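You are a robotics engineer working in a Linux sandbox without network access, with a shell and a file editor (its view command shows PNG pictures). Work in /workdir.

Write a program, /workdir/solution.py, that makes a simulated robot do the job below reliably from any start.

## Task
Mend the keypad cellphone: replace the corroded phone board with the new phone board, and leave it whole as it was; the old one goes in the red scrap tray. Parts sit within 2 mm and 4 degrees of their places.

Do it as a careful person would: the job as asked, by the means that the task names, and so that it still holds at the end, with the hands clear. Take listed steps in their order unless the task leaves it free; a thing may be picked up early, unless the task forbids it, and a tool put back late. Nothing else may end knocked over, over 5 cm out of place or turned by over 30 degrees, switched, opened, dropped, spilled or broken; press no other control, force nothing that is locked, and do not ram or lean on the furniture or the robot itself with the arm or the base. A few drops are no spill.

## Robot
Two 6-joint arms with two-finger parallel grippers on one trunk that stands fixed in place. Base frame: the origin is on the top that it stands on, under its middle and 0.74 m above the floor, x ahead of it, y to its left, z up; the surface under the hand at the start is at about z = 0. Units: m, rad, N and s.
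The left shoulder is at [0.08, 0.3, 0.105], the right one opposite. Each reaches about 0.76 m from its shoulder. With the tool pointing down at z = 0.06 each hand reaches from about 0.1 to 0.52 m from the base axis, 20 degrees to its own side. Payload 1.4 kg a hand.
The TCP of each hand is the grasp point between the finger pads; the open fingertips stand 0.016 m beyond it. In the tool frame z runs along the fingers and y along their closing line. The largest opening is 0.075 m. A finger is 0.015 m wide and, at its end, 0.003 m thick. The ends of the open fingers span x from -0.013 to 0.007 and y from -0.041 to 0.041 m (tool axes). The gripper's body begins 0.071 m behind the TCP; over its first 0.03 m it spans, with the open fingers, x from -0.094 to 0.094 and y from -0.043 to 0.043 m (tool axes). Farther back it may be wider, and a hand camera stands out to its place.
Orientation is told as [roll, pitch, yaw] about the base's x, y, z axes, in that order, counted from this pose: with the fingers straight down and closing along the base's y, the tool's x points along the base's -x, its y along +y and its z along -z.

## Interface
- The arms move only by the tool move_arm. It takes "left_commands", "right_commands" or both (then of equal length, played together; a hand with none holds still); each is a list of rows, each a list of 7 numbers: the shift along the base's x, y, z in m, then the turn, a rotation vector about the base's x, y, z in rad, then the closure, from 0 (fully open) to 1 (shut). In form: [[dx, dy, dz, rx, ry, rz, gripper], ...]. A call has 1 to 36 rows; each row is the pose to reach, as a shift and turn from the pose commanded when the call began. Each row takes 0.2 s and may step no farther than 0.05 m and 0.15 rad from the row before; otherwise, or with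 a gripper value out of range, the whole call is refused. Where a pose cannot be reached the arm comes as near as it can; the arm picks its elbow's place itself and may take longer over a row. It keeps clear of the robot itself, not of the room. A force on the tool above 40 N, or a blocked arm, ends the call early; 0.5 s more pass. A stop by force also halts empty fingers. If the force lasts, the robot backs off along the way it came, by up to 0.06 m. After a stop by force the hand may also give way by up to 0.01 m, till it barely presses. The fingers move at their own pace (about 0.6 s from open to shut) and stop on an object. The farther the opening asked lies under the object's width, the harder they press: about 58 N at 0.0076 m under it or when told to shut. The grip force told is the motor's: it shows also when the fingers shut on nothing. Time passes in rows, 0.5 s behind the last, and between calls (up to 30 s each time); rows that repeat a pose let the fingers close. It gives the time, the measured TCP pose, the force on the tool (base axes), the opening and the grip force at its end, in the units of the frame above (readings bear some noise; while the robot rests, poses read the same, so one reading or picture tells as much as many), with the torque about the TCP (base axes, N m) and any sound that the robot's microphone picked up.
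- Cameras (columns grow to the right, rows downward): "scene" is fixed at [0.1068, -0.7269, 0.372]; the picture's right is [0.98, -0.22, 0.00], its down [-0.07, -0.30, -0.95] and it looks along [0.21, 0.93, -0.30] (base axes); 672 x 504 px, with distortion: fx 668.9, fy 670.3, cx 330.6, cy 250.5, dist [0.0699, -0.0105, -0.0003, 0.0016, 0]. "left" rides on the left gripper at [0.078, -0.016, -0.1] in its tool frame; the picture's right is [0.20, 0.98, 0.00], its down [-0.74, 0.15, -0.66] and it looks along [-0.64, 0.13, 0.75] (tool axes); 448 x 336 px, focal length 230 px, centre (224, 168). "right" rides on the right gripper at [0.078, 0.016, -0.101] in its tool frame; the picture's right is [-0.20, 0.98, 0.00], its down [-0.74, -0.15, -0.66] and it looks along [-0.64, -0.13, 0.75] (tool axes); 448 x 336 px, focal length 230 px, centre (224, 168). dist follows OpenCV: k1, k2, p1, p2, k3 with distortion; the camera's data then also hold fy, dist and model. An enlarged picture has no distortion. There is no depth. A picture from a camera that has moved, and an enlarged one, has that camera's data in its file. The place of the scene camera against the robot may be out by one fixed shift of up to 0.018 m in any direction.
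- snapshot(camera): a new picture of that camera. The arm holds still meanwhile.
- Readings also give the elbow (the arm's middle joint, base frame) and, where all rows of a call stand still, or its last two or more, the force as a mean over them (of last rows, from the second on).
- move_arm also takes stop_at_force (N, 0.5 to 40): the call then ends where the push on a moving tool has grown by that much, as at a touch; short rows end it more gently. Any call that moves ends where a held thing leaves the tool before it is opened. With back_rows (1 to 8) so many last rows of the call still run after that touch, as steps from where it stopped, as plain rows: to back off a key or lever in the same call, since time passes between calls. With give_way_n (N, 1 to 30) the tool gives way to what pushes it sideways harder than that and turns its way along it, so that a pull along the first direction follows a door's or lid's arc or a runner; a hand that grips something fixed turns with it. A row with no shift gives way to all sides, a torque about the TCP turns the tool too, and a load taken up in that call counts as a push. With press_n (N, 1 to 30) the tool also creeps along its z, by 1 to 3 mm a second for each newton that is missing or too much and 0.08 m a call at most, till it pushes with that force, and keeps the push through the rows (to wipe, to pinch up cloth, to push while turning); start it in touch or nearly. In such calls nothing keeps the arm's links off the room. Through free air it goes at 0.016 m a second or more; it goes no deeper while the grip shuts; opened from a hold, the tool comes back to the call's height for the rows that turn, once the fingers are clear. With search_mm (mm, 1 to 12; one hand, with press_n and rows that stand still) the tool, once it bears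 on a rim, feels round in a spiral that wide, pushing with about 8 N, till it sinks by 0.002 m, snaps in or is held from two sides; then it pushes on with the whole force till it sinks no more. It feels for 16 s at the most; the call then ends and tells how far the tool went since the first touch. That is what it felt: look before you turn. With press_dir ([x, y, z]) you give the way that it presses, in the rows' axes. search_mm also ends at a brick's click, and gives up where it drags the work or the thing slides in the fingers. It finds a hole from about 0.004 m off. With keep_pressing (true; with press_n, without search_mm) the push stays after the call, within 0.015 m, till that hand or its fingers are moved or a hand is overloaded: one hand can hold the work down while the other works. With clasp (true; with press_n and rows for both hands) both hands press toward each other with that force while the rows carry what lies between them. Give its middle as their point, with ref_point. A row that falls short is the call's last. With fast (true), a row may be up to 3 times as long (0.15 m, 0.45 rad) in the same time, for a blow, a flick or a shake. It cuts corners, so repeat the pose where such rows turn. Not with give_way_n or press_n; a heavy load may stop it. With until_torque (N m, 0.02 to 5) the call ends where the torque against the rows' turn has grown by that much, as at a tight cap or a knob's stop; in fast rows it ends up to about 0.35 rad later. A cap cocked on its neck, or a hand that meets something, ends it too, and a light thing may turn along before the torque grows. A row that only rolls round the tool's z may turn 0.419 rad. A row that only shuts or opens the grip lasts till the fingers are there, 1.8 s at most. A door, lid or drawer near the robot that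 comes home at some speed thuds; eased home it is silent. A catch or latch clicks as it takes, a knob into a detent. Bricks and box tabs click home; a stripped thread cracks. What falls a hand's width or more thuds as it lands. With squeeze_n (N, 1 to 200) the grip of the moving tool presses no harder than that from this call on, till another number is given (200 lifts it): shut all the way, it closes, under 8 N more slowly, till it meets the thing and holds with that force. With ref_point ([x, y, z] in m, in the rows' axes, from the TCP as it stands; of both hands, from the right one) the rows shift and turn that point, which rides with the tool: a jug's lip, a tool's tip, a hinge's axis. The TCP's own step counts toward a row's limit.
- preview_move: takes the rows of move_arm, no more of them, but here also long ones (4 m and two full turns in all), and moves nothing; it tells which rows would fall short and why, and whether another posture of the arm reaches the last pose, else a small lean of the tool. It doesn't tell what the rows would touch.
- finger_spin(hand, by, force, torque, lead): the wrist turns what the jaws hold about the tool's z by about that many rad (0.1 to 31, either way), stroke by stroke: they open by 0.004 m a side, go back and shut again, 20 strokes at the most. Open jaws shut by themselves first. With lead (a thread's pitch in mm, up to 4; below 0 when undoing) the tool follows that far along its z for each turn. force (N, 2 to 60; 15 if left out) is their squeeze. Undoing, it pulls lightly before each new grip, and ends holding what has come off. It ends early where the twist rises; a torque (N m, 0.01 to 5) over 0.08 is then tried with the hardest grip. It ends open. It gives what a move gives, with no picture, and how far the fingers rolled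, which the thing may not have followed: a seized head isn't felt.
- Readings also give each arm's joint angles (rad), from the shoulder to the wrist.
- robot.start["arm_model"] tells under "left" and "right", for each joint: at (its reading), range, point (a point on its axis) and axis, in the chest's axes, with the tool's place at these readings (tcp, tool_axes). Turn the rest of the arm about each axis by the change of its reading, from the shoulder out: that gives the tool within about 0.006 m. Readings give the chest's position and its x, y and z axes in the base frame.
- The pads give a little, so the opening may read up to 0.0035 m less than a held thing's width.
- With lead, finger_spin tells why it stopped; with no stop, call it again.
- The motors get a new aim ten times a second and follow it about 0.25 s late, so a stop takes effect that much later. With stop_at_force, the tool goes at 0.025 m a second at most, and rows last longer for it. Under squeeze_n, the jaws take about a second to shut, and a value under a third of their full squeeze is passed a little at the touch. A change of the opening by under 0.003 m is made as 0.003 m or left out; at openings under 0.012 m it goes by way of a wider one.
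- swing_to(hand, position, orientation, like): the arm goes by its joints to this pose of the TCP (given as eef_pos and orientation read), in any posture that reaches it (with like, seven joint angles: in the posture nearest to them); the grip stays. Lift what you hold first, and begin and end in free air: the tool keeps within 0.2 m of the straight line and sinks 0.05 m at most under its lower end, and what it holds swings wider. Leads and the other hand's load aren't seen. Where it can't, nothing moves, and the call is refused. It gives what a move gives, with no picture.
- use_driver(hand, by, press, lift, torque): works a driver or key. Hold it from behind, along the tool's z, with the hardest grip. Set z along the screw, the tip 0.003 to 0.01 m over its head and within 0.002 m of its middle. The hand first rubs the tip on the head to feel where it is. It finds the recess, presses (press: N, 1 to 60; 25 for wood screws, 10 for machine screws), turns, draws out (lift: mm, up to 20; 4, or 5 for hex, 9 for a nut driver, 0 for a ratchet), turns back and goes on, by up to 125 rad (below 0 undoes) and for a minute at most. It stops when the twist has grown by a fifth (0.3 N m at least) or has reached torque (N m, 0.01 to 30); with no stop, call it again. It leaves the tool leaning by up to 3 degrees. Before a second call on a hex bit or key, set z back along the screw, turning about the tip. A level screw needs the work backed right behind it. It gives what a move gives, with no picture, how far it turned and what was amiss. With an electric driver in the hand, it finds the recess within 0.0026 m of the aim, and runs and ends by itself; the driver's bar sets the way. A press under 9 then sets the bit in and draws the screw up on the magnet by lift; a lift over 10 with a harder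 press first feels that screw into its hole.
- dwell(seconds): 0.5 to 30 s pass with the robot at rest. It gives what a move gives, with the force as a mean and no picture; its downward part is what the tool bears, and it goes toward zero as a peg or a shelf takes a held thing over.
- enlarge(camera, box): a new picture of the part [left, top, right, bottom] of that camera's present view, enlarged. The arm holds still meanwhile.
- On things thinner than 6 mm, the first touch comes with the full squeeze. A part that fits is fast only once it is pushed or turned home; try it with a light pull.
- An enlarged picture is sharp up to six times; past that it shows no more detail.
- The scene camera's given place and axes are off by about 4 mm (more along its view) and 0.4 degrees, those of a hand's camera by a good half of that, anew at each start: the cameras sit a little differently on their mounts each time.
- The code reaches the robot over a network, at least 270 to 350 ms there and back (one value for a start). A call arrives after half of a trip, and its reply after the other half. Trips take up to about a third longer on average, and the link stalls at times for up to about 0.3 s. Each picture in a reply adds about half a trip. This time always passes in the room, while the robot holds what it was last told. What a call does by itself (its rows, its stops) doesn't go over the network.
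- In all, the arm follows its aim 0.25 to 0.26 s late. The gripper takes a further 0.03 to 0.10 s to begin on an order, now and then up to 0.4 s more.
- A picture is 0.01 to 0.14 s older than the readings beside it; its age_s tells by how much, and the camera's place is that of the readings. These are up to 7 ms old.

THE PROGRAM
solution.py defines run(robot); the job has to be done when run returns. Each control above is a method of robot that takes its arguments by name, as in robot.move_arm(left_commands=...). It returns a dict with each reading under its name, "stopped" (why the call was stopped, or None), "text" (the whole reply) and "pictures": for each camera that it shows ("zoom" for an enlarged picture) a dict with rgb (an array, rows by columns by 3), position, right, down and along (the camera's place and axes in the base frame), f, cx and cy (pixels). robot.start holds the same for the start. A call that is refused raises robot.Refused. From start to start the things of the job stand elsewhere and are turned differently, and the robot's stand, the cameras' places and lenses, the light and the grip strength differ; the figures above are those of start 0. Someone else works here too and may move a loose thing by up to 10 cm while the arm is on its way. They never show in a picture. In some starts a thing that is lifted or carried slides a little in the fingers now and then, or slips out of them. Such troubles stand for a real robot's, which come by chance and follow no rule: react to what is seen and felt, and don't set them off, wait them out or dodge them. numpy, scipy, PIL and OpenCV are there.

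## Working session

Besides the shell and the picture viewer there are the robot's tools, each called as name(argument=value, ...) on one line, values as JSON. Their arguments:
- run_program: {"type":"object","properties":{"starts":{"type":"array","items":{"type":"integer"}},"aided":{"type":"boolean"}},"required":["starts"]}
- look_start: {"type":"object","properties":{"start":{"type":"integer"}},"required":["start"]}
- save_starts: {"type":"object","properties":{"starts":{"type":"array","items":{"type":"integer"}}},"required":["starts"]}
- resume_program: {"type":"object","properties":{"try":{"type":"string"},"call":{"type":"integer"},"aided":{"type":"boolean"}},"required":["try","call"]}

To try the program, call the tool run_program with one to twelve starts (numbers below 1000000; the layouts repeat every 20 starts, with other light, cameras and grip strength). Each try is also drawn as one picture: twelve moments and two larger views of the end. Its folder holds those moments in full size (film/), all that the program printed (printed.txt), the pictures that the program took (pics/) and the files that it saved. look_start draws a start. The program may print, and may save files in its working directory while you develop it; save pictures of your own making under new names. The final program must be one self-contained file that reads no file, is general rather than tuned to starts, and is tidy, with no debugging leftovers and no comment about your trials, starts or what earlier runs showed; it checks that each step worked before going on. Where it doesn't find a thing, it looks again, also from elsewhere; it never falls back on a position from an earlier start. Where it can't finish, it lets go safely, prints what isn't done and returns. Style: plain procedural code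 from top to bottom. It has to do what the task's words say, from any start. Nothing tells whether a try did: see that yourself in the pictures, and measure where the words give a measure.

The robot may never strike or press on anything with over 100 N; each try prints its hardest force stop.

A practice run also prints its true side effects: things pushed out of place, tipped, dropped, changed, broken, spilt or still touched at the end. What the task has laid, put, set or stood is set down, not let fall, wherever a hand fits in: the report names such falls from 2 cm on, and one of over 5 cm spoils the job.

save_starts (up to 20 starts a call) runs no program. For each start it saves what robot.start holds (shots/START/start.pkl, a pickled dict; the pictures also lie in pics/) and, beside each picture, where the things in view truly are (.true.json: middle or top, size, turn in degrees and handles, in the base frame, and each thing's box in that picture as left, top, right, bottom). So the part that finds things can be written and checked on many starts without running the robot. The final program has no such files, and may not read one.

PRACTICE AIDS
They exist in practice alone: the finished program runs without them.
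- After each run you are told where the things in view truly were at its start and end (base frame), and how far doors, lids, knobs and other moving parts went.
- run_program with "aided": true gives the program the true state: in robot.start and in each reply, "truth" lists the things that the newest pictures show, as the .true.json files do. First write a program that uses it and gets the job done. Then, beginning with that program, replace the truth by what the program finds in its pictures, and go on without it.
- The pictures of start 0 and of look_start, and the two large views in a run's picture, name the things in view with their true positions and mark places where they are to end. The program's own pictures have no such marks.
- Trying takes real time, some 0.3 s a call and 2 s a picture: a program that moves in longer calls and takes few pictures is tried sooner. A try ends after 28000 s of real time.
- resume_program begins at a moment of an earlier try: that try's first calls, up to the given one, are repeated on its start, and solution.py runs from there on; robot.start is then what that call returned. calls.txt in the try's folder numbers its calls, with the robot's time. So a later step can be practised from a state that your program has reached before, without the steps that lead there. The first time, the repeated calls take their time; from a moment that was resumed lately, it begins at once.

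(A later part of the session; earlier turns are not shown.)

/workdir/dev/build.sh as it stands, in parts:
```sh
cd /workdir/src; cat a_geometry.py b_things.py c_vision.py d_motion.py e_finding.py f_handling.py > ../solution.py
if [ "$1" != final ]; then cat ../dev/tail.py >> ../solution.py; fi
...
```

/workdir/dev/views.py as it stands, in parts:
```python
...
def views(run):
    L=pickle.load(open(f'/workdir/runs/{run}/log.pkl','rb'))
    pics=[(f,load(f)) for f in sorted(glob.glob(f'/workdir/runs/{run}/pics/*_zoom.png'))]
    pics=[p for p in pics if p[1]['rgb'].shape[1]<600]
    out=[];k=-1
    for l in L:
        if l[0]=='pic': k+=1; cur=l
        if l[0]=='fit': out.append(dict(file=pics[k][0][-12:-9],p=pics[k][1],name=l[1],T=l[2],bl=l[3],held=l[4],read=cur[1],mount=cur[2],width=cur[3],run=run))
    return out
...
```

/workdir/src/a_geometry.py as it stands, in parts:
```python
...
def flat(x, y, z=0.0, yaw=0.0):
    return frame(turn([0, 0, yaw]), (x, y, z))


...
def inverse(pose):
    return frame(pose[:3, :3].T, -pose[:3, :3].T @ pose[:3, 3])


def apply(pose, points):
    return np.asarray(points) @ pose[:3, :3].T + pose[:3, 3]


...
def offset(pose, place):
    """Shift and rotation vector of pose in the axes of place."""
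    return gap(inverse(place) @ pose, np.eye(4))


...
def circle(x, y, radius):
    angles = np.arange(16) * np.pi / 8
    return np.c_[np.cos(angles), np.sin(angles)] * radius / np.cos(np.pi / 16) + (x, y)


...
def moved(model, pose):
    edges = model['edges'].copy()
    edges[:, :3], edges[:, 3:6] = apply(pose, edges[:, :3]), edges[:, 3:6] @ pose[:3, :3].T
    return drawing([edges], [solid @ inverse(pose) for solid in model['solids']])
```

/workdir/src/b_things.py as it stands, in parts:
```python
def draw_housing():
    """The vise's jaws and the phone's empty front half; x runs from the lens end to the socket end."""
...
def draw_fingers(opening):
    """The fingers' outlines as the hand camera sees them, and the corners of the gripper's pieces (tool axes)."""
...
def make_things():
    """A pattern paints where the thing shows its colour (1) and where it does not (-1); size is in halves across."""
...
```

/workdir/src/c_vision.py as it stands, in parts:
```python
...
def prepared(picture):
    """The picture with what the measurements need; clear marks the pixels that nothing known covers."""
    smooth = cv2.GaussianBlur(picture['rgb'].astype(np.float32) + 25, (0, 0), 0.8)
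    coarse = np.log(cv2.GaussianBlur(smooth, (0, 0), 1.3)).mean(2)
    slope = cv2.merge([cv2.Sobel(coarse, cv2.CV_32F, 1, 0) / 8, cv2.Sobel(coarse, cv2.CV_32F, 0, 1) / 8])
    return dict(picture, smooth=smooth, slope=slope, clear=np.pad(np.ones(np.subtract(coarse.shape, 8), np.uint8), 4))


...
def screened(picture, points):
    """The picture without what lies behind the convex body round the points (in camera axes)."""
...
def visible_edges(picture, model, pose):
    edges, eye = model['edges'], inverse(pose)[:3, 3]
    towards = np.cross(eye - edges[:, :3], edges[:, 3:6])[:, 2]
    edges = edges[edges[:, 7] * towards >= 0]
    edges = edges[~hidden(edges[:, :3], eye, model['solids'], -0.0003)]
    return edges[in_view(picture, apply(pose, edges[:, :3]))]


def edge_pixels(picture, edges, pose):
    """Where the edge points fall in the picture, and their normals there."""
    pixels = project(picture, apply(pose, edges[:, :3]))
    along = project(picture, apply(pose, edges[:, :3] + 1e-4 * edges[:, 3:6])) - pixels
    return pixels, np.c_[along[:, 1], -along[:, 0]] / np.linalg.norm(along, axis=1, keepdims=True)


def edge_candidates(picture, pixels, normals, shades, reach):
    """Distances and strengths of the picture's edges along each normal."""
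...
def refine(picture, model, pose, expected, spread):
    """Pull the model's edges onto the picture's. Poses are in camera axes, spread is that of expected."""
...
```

View /workdir/pics/a.png

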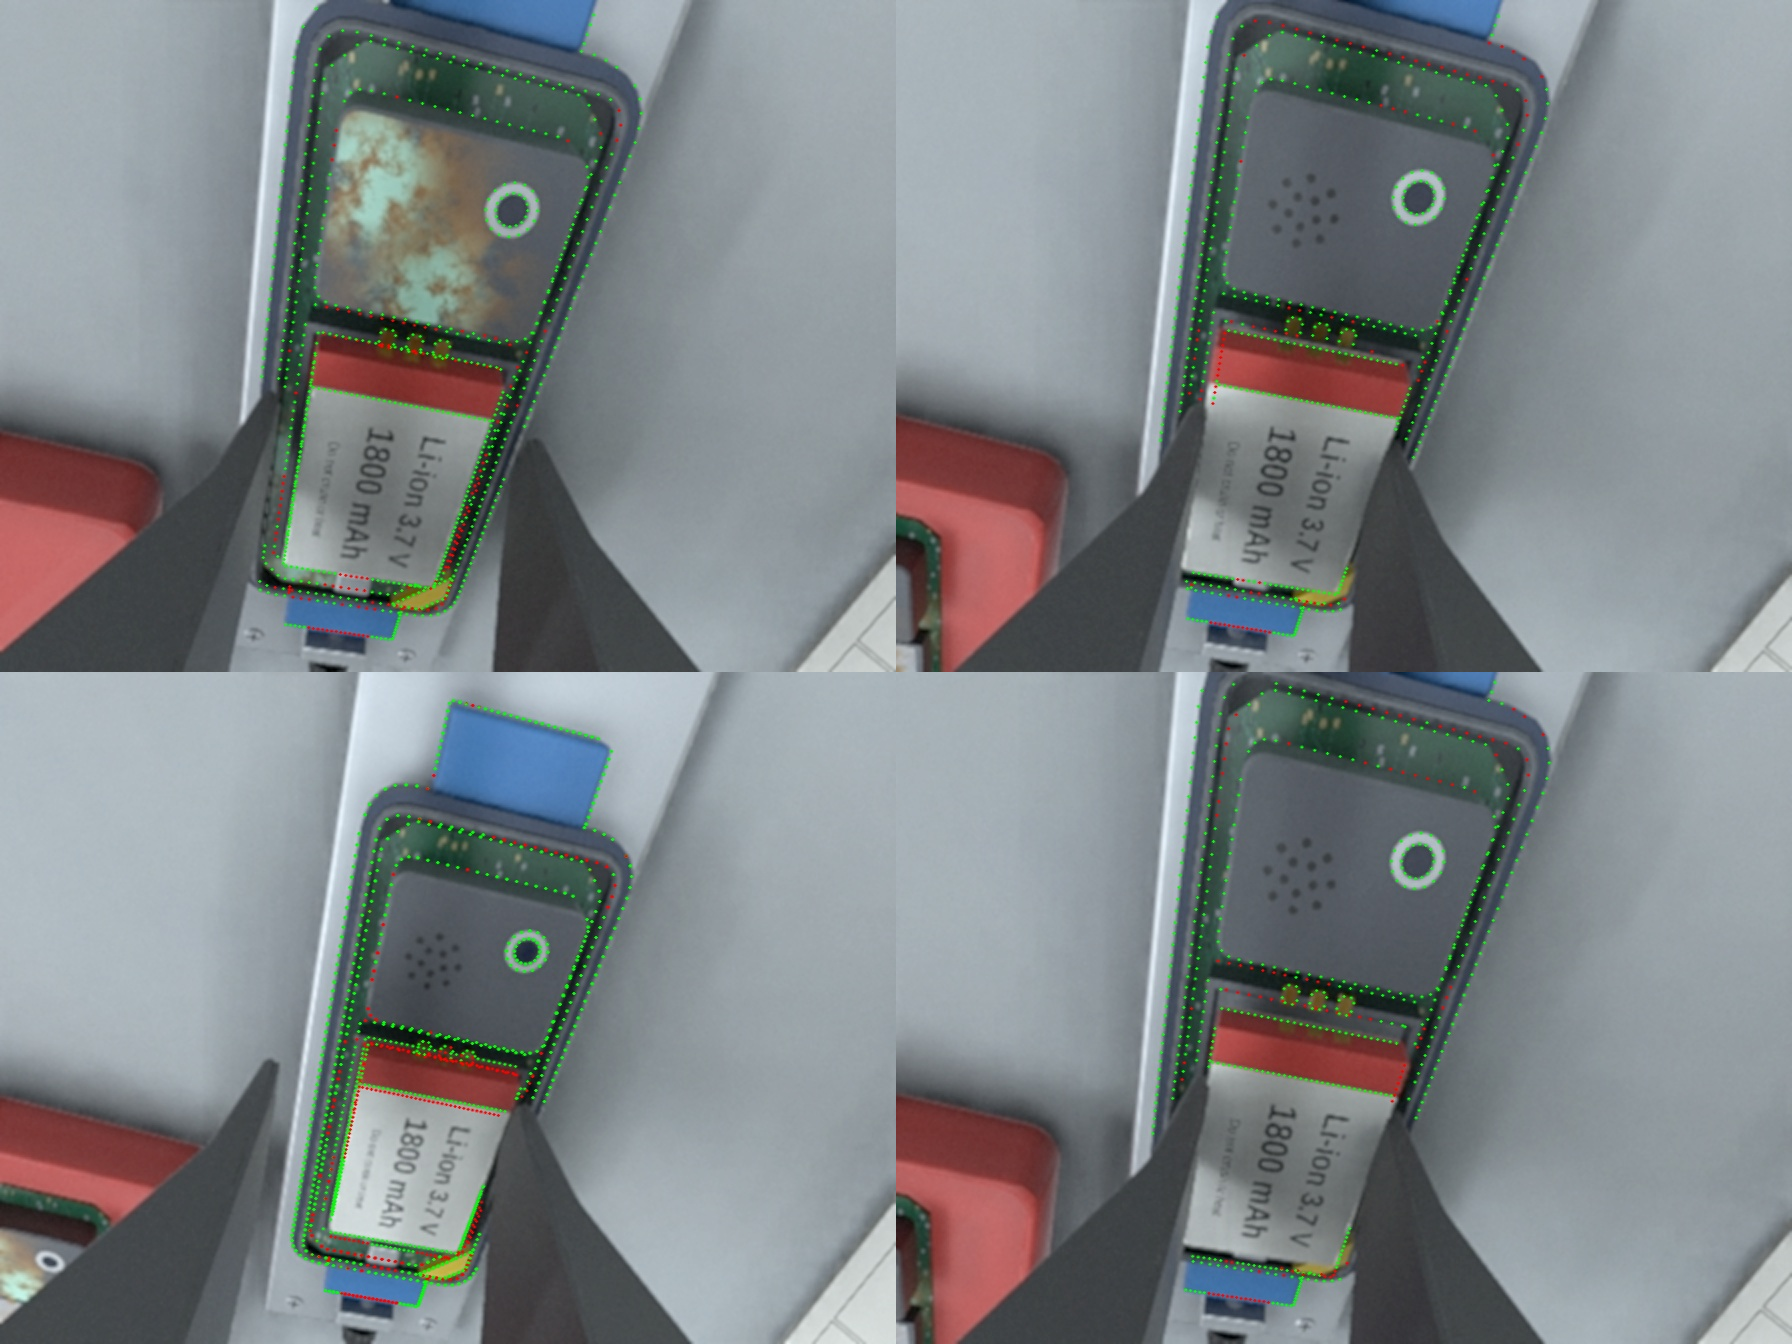

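```bash
cd /workdir && cat > dev/rl.py <<'E'
"""load a run's log with the current sources"""
import pickle, sys
src=''.join(open(f'/workdir/src/{n}.py').read() for n in ('a_geometry','b_things','c_vision','d_motion','e_finding','f_handling'))
exec(src)
np.set_printoptions(precision=1, suppress=True, linewidth=220)
def mm(v): return np.round(np.asarray(v)*1000,1)
def load(run):
    L=pickle.load(open(f'/workdir/runs/{run}/log.pkl','rb')); pics={}; fits={}; truth=[]
    for e in L:
        if e[0]=='pic': pics[e[1]]=dict(e[3],armname=e[2])
        elif e[0]=='fit': fits.setdefault(e[1],[]).append(e[2:])
        else: truth.append(e[1:])
    return pics,fits,truth
def pic(d):
    p=prepared(dict(d,rgb=cv2.imdecode(d['png'],1)))
    for piece in draw_fingers(d['opening'])[1]: p=screened(p,apply(inverse(d['mount']),piece))
    return p
def draw(p,m,T,im=None,k=2):
    if im is None:
        im = cv2.resize(p['rgb'][:, :, ::-1], None, fx=k, fy=k, interpolation=cv2.INTER_CUBIC); im = np.clip(255 * (im / 255.) ** (1 / 1.4), 0, 255).astype(np.uint8)
    e = visible_edges(p, m, T)
    if len(e) > 1:
        u, n = edge_pixels(p, e, T); pos, st = edge_candidates(p, u, n, e[:, 6], 2); good = ((np.abs(pos) < 1) & (st > .05)).any(1)
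        for q, g in zip((u + .5) * k - .5, good): cv2.circle(im, tuple((q * 16).astype(int)), 14, (0, 255, 0) if g else (0, 0, 255), -1, cv2.LINE_AA, 4)
    return im
E
cat > dev/t16.py <<'E'
exec(open('/workdir/dev/rl.py').read())
pics,fits,truth=load('017_start0')
J=make_things(); H=draw_housing()
M=dict(h=H,b=moved(J['old']['model'],J['old']['seat']),t=moved(J['battery']['model'],J['battery']['seat']),c=moved(J['cover']['model'],J['cover']['seat']))
seat=dict(h=flat(0,0,0.02),b=J['old']['seat'],t=J['battery']['seat'],c=J['cover']['seat'])
for ns,keys in (((32,39,43,592),'hbtc'),((60,65,73,441),'hbt'),((90,94,99,184),'hb')):
  for n in ns:
    p=pic(pics[n]); T=fits[n][0][3]['pose']; sol=[s for k in keys for s in M[k]['solids']]
    for k in keys:
        m=moved(dict(edges=M[k]['edges'],solids=sol),inverse(seat[k]))
        f=refine(p,m,T@seat[k],T@seat[k],[.003,.003,.003,.05,.05,.05])
        g=refine(p,m,T@seat[k],T@seat[k],[.003,.003,.003,.001,.001,.05])
        if f['count']: print(n,k,f['count'],round(f['share'],2),mm(offset(f['pose'],T@seat[k])),mm(offset(g['pose'],T@seat[k]))[:3])
for n,x in truth[:9]: print(x['name'],x.get('size'))
E
python dev/t16.py
```

```text
32 h 54 0.9 [-0.1 -0.1  0.4 -7.   0.7 -1.9] [-0.1 -0.   0.5]
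32 c 223 0.93 [-0.1 -0.   0.1 -0.7  0.6 -0. ] [-0.1 -0.   0.1]
39 h 52 0.88 [ -0.1   0.1   1.    3.6 -13.4   1.6] [0.  0.  0.2]
39 c 221 0.92 [-0.1  0.   0.1  2.2  1.7 -0.4] [-0.1 -0.   0.1]
43 h 52 0.87 [ -0.2   0.1   1.2  11.  -16.6   3.2] [0.  0.  0.1]
43 c 225 0.94 [-0.  -0.   0.   0.3  0.5 -0.2] [-0. -0.  0.]
592 h 56 0.92 [-0.  -0.   0.4  1.9 -8.3  0.2] [ 0.1 -0.  -0. ]
592 c 228 0.95 [-0.1  0.   0.1  2.9  1.5 -0.1] [-0.1 -0.   0.1]
60 h 349 0.91 [-0.   0.  -0.  -1.9  0.4  1.1] [-0.  0. -0.]
60 b 281 0.72 [-0.2  0.   1.  -4.1  2.   1.4] [-0.2  0.   1. ]
60 t 169 0.96 [-0.4 -0.3  0.5 -6.8 -1.  -2.6] [-0.5 -0.3  0.7]
65 h 310 0.9 [-0.1  0.1  0.  -7.   0.2  1.7] [-0.1  0.1 -0. ]
65 b 308 0.78 [ -0.   -0.    0.7 -13.3   0.4   1. ] [-0.1  0.   0.8]
65 t 170 0.97 [-0.4 -0.2  0.4 -5.4  3.3 -0.7] [-0.3 -0.1  0.2]
73 h 269 0.86 [-0.1  0.1 -0.  -6.7 -1.8  1.7] [-0.1  0.  -0.1]
73 b 276 0.75 [-0.   0.   0.6 -5.2 -0.3  1.3] [-0.1  0.   0.6]
73 t 167 0.95 [-0.1 -0.1 -0.   0.1 -2.6  1.2] [-0.2 -0.1  0.1]
441 h 363 0.88 [  0.3   0.1   0.4 -14.6  10.6   3.1] [ 0.3  0.1 -0.1]
441 b 258 0.66 [ -0.9  -0.9   1.7 -37.3  13.9  -5.6] [-0.6 -0.9  1.1]
441 t 171 0.97 [ -1.   -0.5   1.2 -24.1  15.    0.1] [-0.6 -0.4  0.9]
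90 h 362 0.86 [ 0.1 -0.  -0.2  8.9  1.   0.8] [ 0.1  0.  -0.2]
90 b 385 0.89 [-0.4 -0.   0.6 -3.4 -0.1 -1.1] [-0.5 -0.   0.6]
94 h 347 0.85 [ 0.1  0.  -0.2  8.   1.4  0.5] [ 0.1  0.  -0.2]
94 b 367 0.85 [-0.5 -0.1  0.6 -1.2  1.7 -0.9] [-0.4 -0.   0.5]
99 h 319 0.8 [ 0.2 -0.  -0.2 10.1  0.8  1.2] [ 0.1  0.  -0. ]
99 b 376 0.87 [-0.6 -0.1  0.5  0.8  2.6 -1.8] [-0.5 -0.   0.4]
184 h 347 0.84 [ 0.2  0.2 -0.8  6.4 -3.8  1.8] [ 0.   0.2 -0.6]
184 b 386 0.89 [-0.  -0.2  0.4 -6.5 -3.1 -1.7] [-0.2 -0.2  0.6]
new phone board [0.114, 0.045, 0.013]
blue back cover [0.124, 0.054, 0.014]
red scrap tray [0.17, 0.11, 0.025]
leaflet [0.42, 0.193, 0.265]
blue back cover [0.124, 0.054, 0.014]
blue back cover [0.124, 0.054, 0.014]
corroded phone board [0.114, 0.045, 0.013]
white battery [0.053, 0.034, 0.008]
white battery [0.053, 0.034, 0.008]
```

```bash
cd /workdir && cat dev/t15.py dev/top.py; cat dev/t13.py
```

```text
import pickle,glob,sys,time
from top import things
exec(''.join(open(f).read() for f in sorted(glob.glob('/workdir/src/*.py'))))
class R: pass
ims=[]
for s in range(20):
    R.start=pickle.load(open(f'/workdir/shots/{s}/start.pkl','rb')); T=things(s)
    job=make_things(); job.update(robot=R,arms=[make_arm(R,n) for n in('left','right')],views=[],housing=draw_housing(),parts=[job[n] for n in('old','new','battery','cover')])
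    L,Rt=job['arms']; job['hand']=L
    at=lambda n:flat(*T[n]['centre'][:2],0,np.radians(T[n]['yaw']))
    job['phone']['pose']=at('blue back cover'); job['new']['pose']=at('new phone board'); job['tray']['pose']=at('red scrap tray')
    for o in pickle.load(open(glob.glob(f'/workdir/runs/01[56]_start{s}/survey.pkl')[0],'rb'))[0]:
        p=prepared(o); p['arm']=L if o['arm']=='left' else Rt
        for piece in draw_fingers(o['opening'])[1]: p=screened(p,apply(inverse(o['mount']),piece))
        job['views'].append(p)
    room=free_room(job); im=cv2.cvtColor(np.clip(room*3000+(room>0)*60,0,255).astype(np.uint8),cv2.COLOR_GRAY2BGR); t=time.time(); note=''
    def put(part,takers,hold,col):
        L.update(part=part,hold=hold,grip=inverse(hold)); part['pose']=None; part['pose']=P=free_spot(job,L,takers)
        cv2.polylines(im,[cv2.convexHull(((corners(part,P)[:,1::-1]+[.7,0])/.005).astype(np.int32))],True,col)
    put(job['cover'],[(L,job['cover']['holds'][0])],job['cover']['holds'][0],(255,0,0))
    put(job['battery'],[(L,job['battery']['holds'][0])],job['battery']['holds'][0],(0,200,255))
    old=job['old']; tk=[(a,h) for a in(L,Rt) for h in old['holds'] if tray_spot(job,a,h) is not None]
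    if not any(a is L and h is old['holds'][0] for a,h in tk): put(old,tk,old['holds'][0],(0,0,255)); note+=' handover'+str(len(tk)); old['pose']=None
    new=job['new']
    if not reachable(L,new['pose']@new['holds'][0]): note+=' regrip%d'%reachable(L,new['pose']@new['holds'][1]); put(new,[(L,new['holds'][0])],new['holds'][1],(0,255,0))
    print(s,note,[int(reachable(L,job['phone']['pose']@job[n]['seat']@job[n]['holds'][0])) for n in('old','battery','cover')],round(time.time()-t,1),end=' | ')
    im=cv2.resize(im[::-1,::-1][:,20:-40],None,fx=2,fy=2,interpolation=cv2.INTER_NEAREST); cv2.putText(im,str(s),(5,20),0,.6,(0,255,255),1); ims.append(im)
cv2.imwrite('/workdir/pics/a.png',np.vstack([np.hstack(ims[i:i+4]) for i in range(0,20,4)]))
import json,glob,cv2,numpy as np
def things(s):
    T={}
    for f in glob.glob(f'/workdir/shots/{s}/pics/*.true.json'):
        for t in json.load(open(f))['things']: T[t['name']]=t
    return T
if __name__=='__main__':
  ims=[]
  for s in range(20):
    T=things(s); im=np.full((330,360,3),255,np.uint8); k=330
    P=lambda p:(int(190-p[1]*k),int(300-p[0]*k*1.0))
    for y in(.3,-.3):
        cv2.circle(im,P((.06,y)),int(.47*k),(200,200,200),1); cv2.circle(im,P((.06,y)),4,(0,0,0),-1)
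    cv2.circle(im,P((0,0)),16,(0,0,0),1)
    for n,c in [('leaflet',(0,160,160)),('blue back cover',(200,0,0)),('new phone board',(0,160,0)),('red scrap tray',(0,0,220))]:
        if n not in T: print(s,'no',n); continue
        t=T[n]; a=np.radians(t['yaw']); R=np.array([[np.cos(a),-np.sin(a)],[np.sin(a),np.cos(a)]])
        sz=np.array(t['size'][:2]) if 'cover' not in n else np.array([.204,.065])
        q=(np.array([[1,1],[1,-1],[-1,-1],[-1,1]])*sz/2)@R.T+t['centre'][:2]
        cv2.polylines(im,[np.array([P(p) for p in q])],True,c,1,cv2.LINE_AA)
        if 'board' in n: cv2.circle(im,P(R@[-.034,0]+t['centre'][:2]),3,c,-1)
    cv2.putText(im,str(s),(5,20),0,.6,(0,0,0),1); cv2.rectangle(im,(0,0),(359,329),(0,0,0),1); ims.append(im)
  cv2.imwrite('/workdir/pics/a.png',np.vstack([np.hstack(ims[i:i+5]) for i in range(0,20,5)]))
import pickle,glob,sys,time
from top import things
exec(''.join(open('/workdir/src/'+f).read() for f in('a_geometry.py','b_things.py','c_vision.py','d_motion.py')))
np.set_printoptions(precision=3,suppress=True,linewidth=200)
def merged(*ms): return drawing([m['edges'] for m in ms],[s for m in ms for s in m['solids']])
TH={'blue back cover':dict(model=merged(draw_housing(),moved(draw_cover(),flat(0,0,.021))),colour='blue',top=.025,pattern=[(box(84,35),-1),(box(76,15),1),(box(62,27),1)]),
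 'new phone board':dict(model=draw_board(),colour='dark',top=.006,pattern=[(box(65,30),-1),(box(57,22),1),(rectangle(-11,39,-15,15),-1)]),
 'red scrap tray':dict(model=draw_tray(),colour='red',top=.015,pattern=[(box(97,67),-1),(box(85,55),1)])}
def pics(s):
    out,_=pickle.load(open(glob.glob(f'/workdir/runs/01[56]_start{s}/survey.pkl')[0],'rb'))
    for o in out:
        p=prepared(o)
        for piece in draw_fingers(o['opening'])[1]: p=screened(p,apply(inverse(o['mount']),piece))
        yield p
if __name__=='__main__':
  res=[]
  for s in map(int,sys.argv[1:]):
    T=things(s); t0=time.time()
    for k,p in enumerate(pics(s)):
        cam=p['read']@p['mount']
        if p['read'][2,2]>-.9: continue
        for n,th in TH.items():
            for j,P in enumerate(colour_peaks(p,cam,th,0)):
                fs=[match(p,th['model'],inverse(cam)@P@flat(0,0,0,a),[.005,.005,.015,.07,.07,.08]) for a in((0,np.pi) if 'cover' in n else (0,))]
                f=max(fs,key=lambda f:f['score']); W=cam@f['pose']
                d=np.linalg.norm(W[:2,3]-T[n]['centre'][:2]); dy=(np.degrees(yaw_of(W))-T[n]['yaw']+180)%360-180
                res.append(dict(s=s,k=k,n=n,j=j,d=d,dy=dy,share=f['share'],count=f['count'],score=f['score'],tilt=np.arccos(W[2,2]),z=W[2,3],T=f['pose'],margin=abs(fs[0]['score']-fs[-1]['score']),dist=np.linalg.norm(f['pose'][:3,3])))
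    print(s,round(time.time()-t0),end='; ',flush=True)
  pickle.dump(res,open(f'/tmp/res{sys.argv[1]}.pkl','wb'))
```

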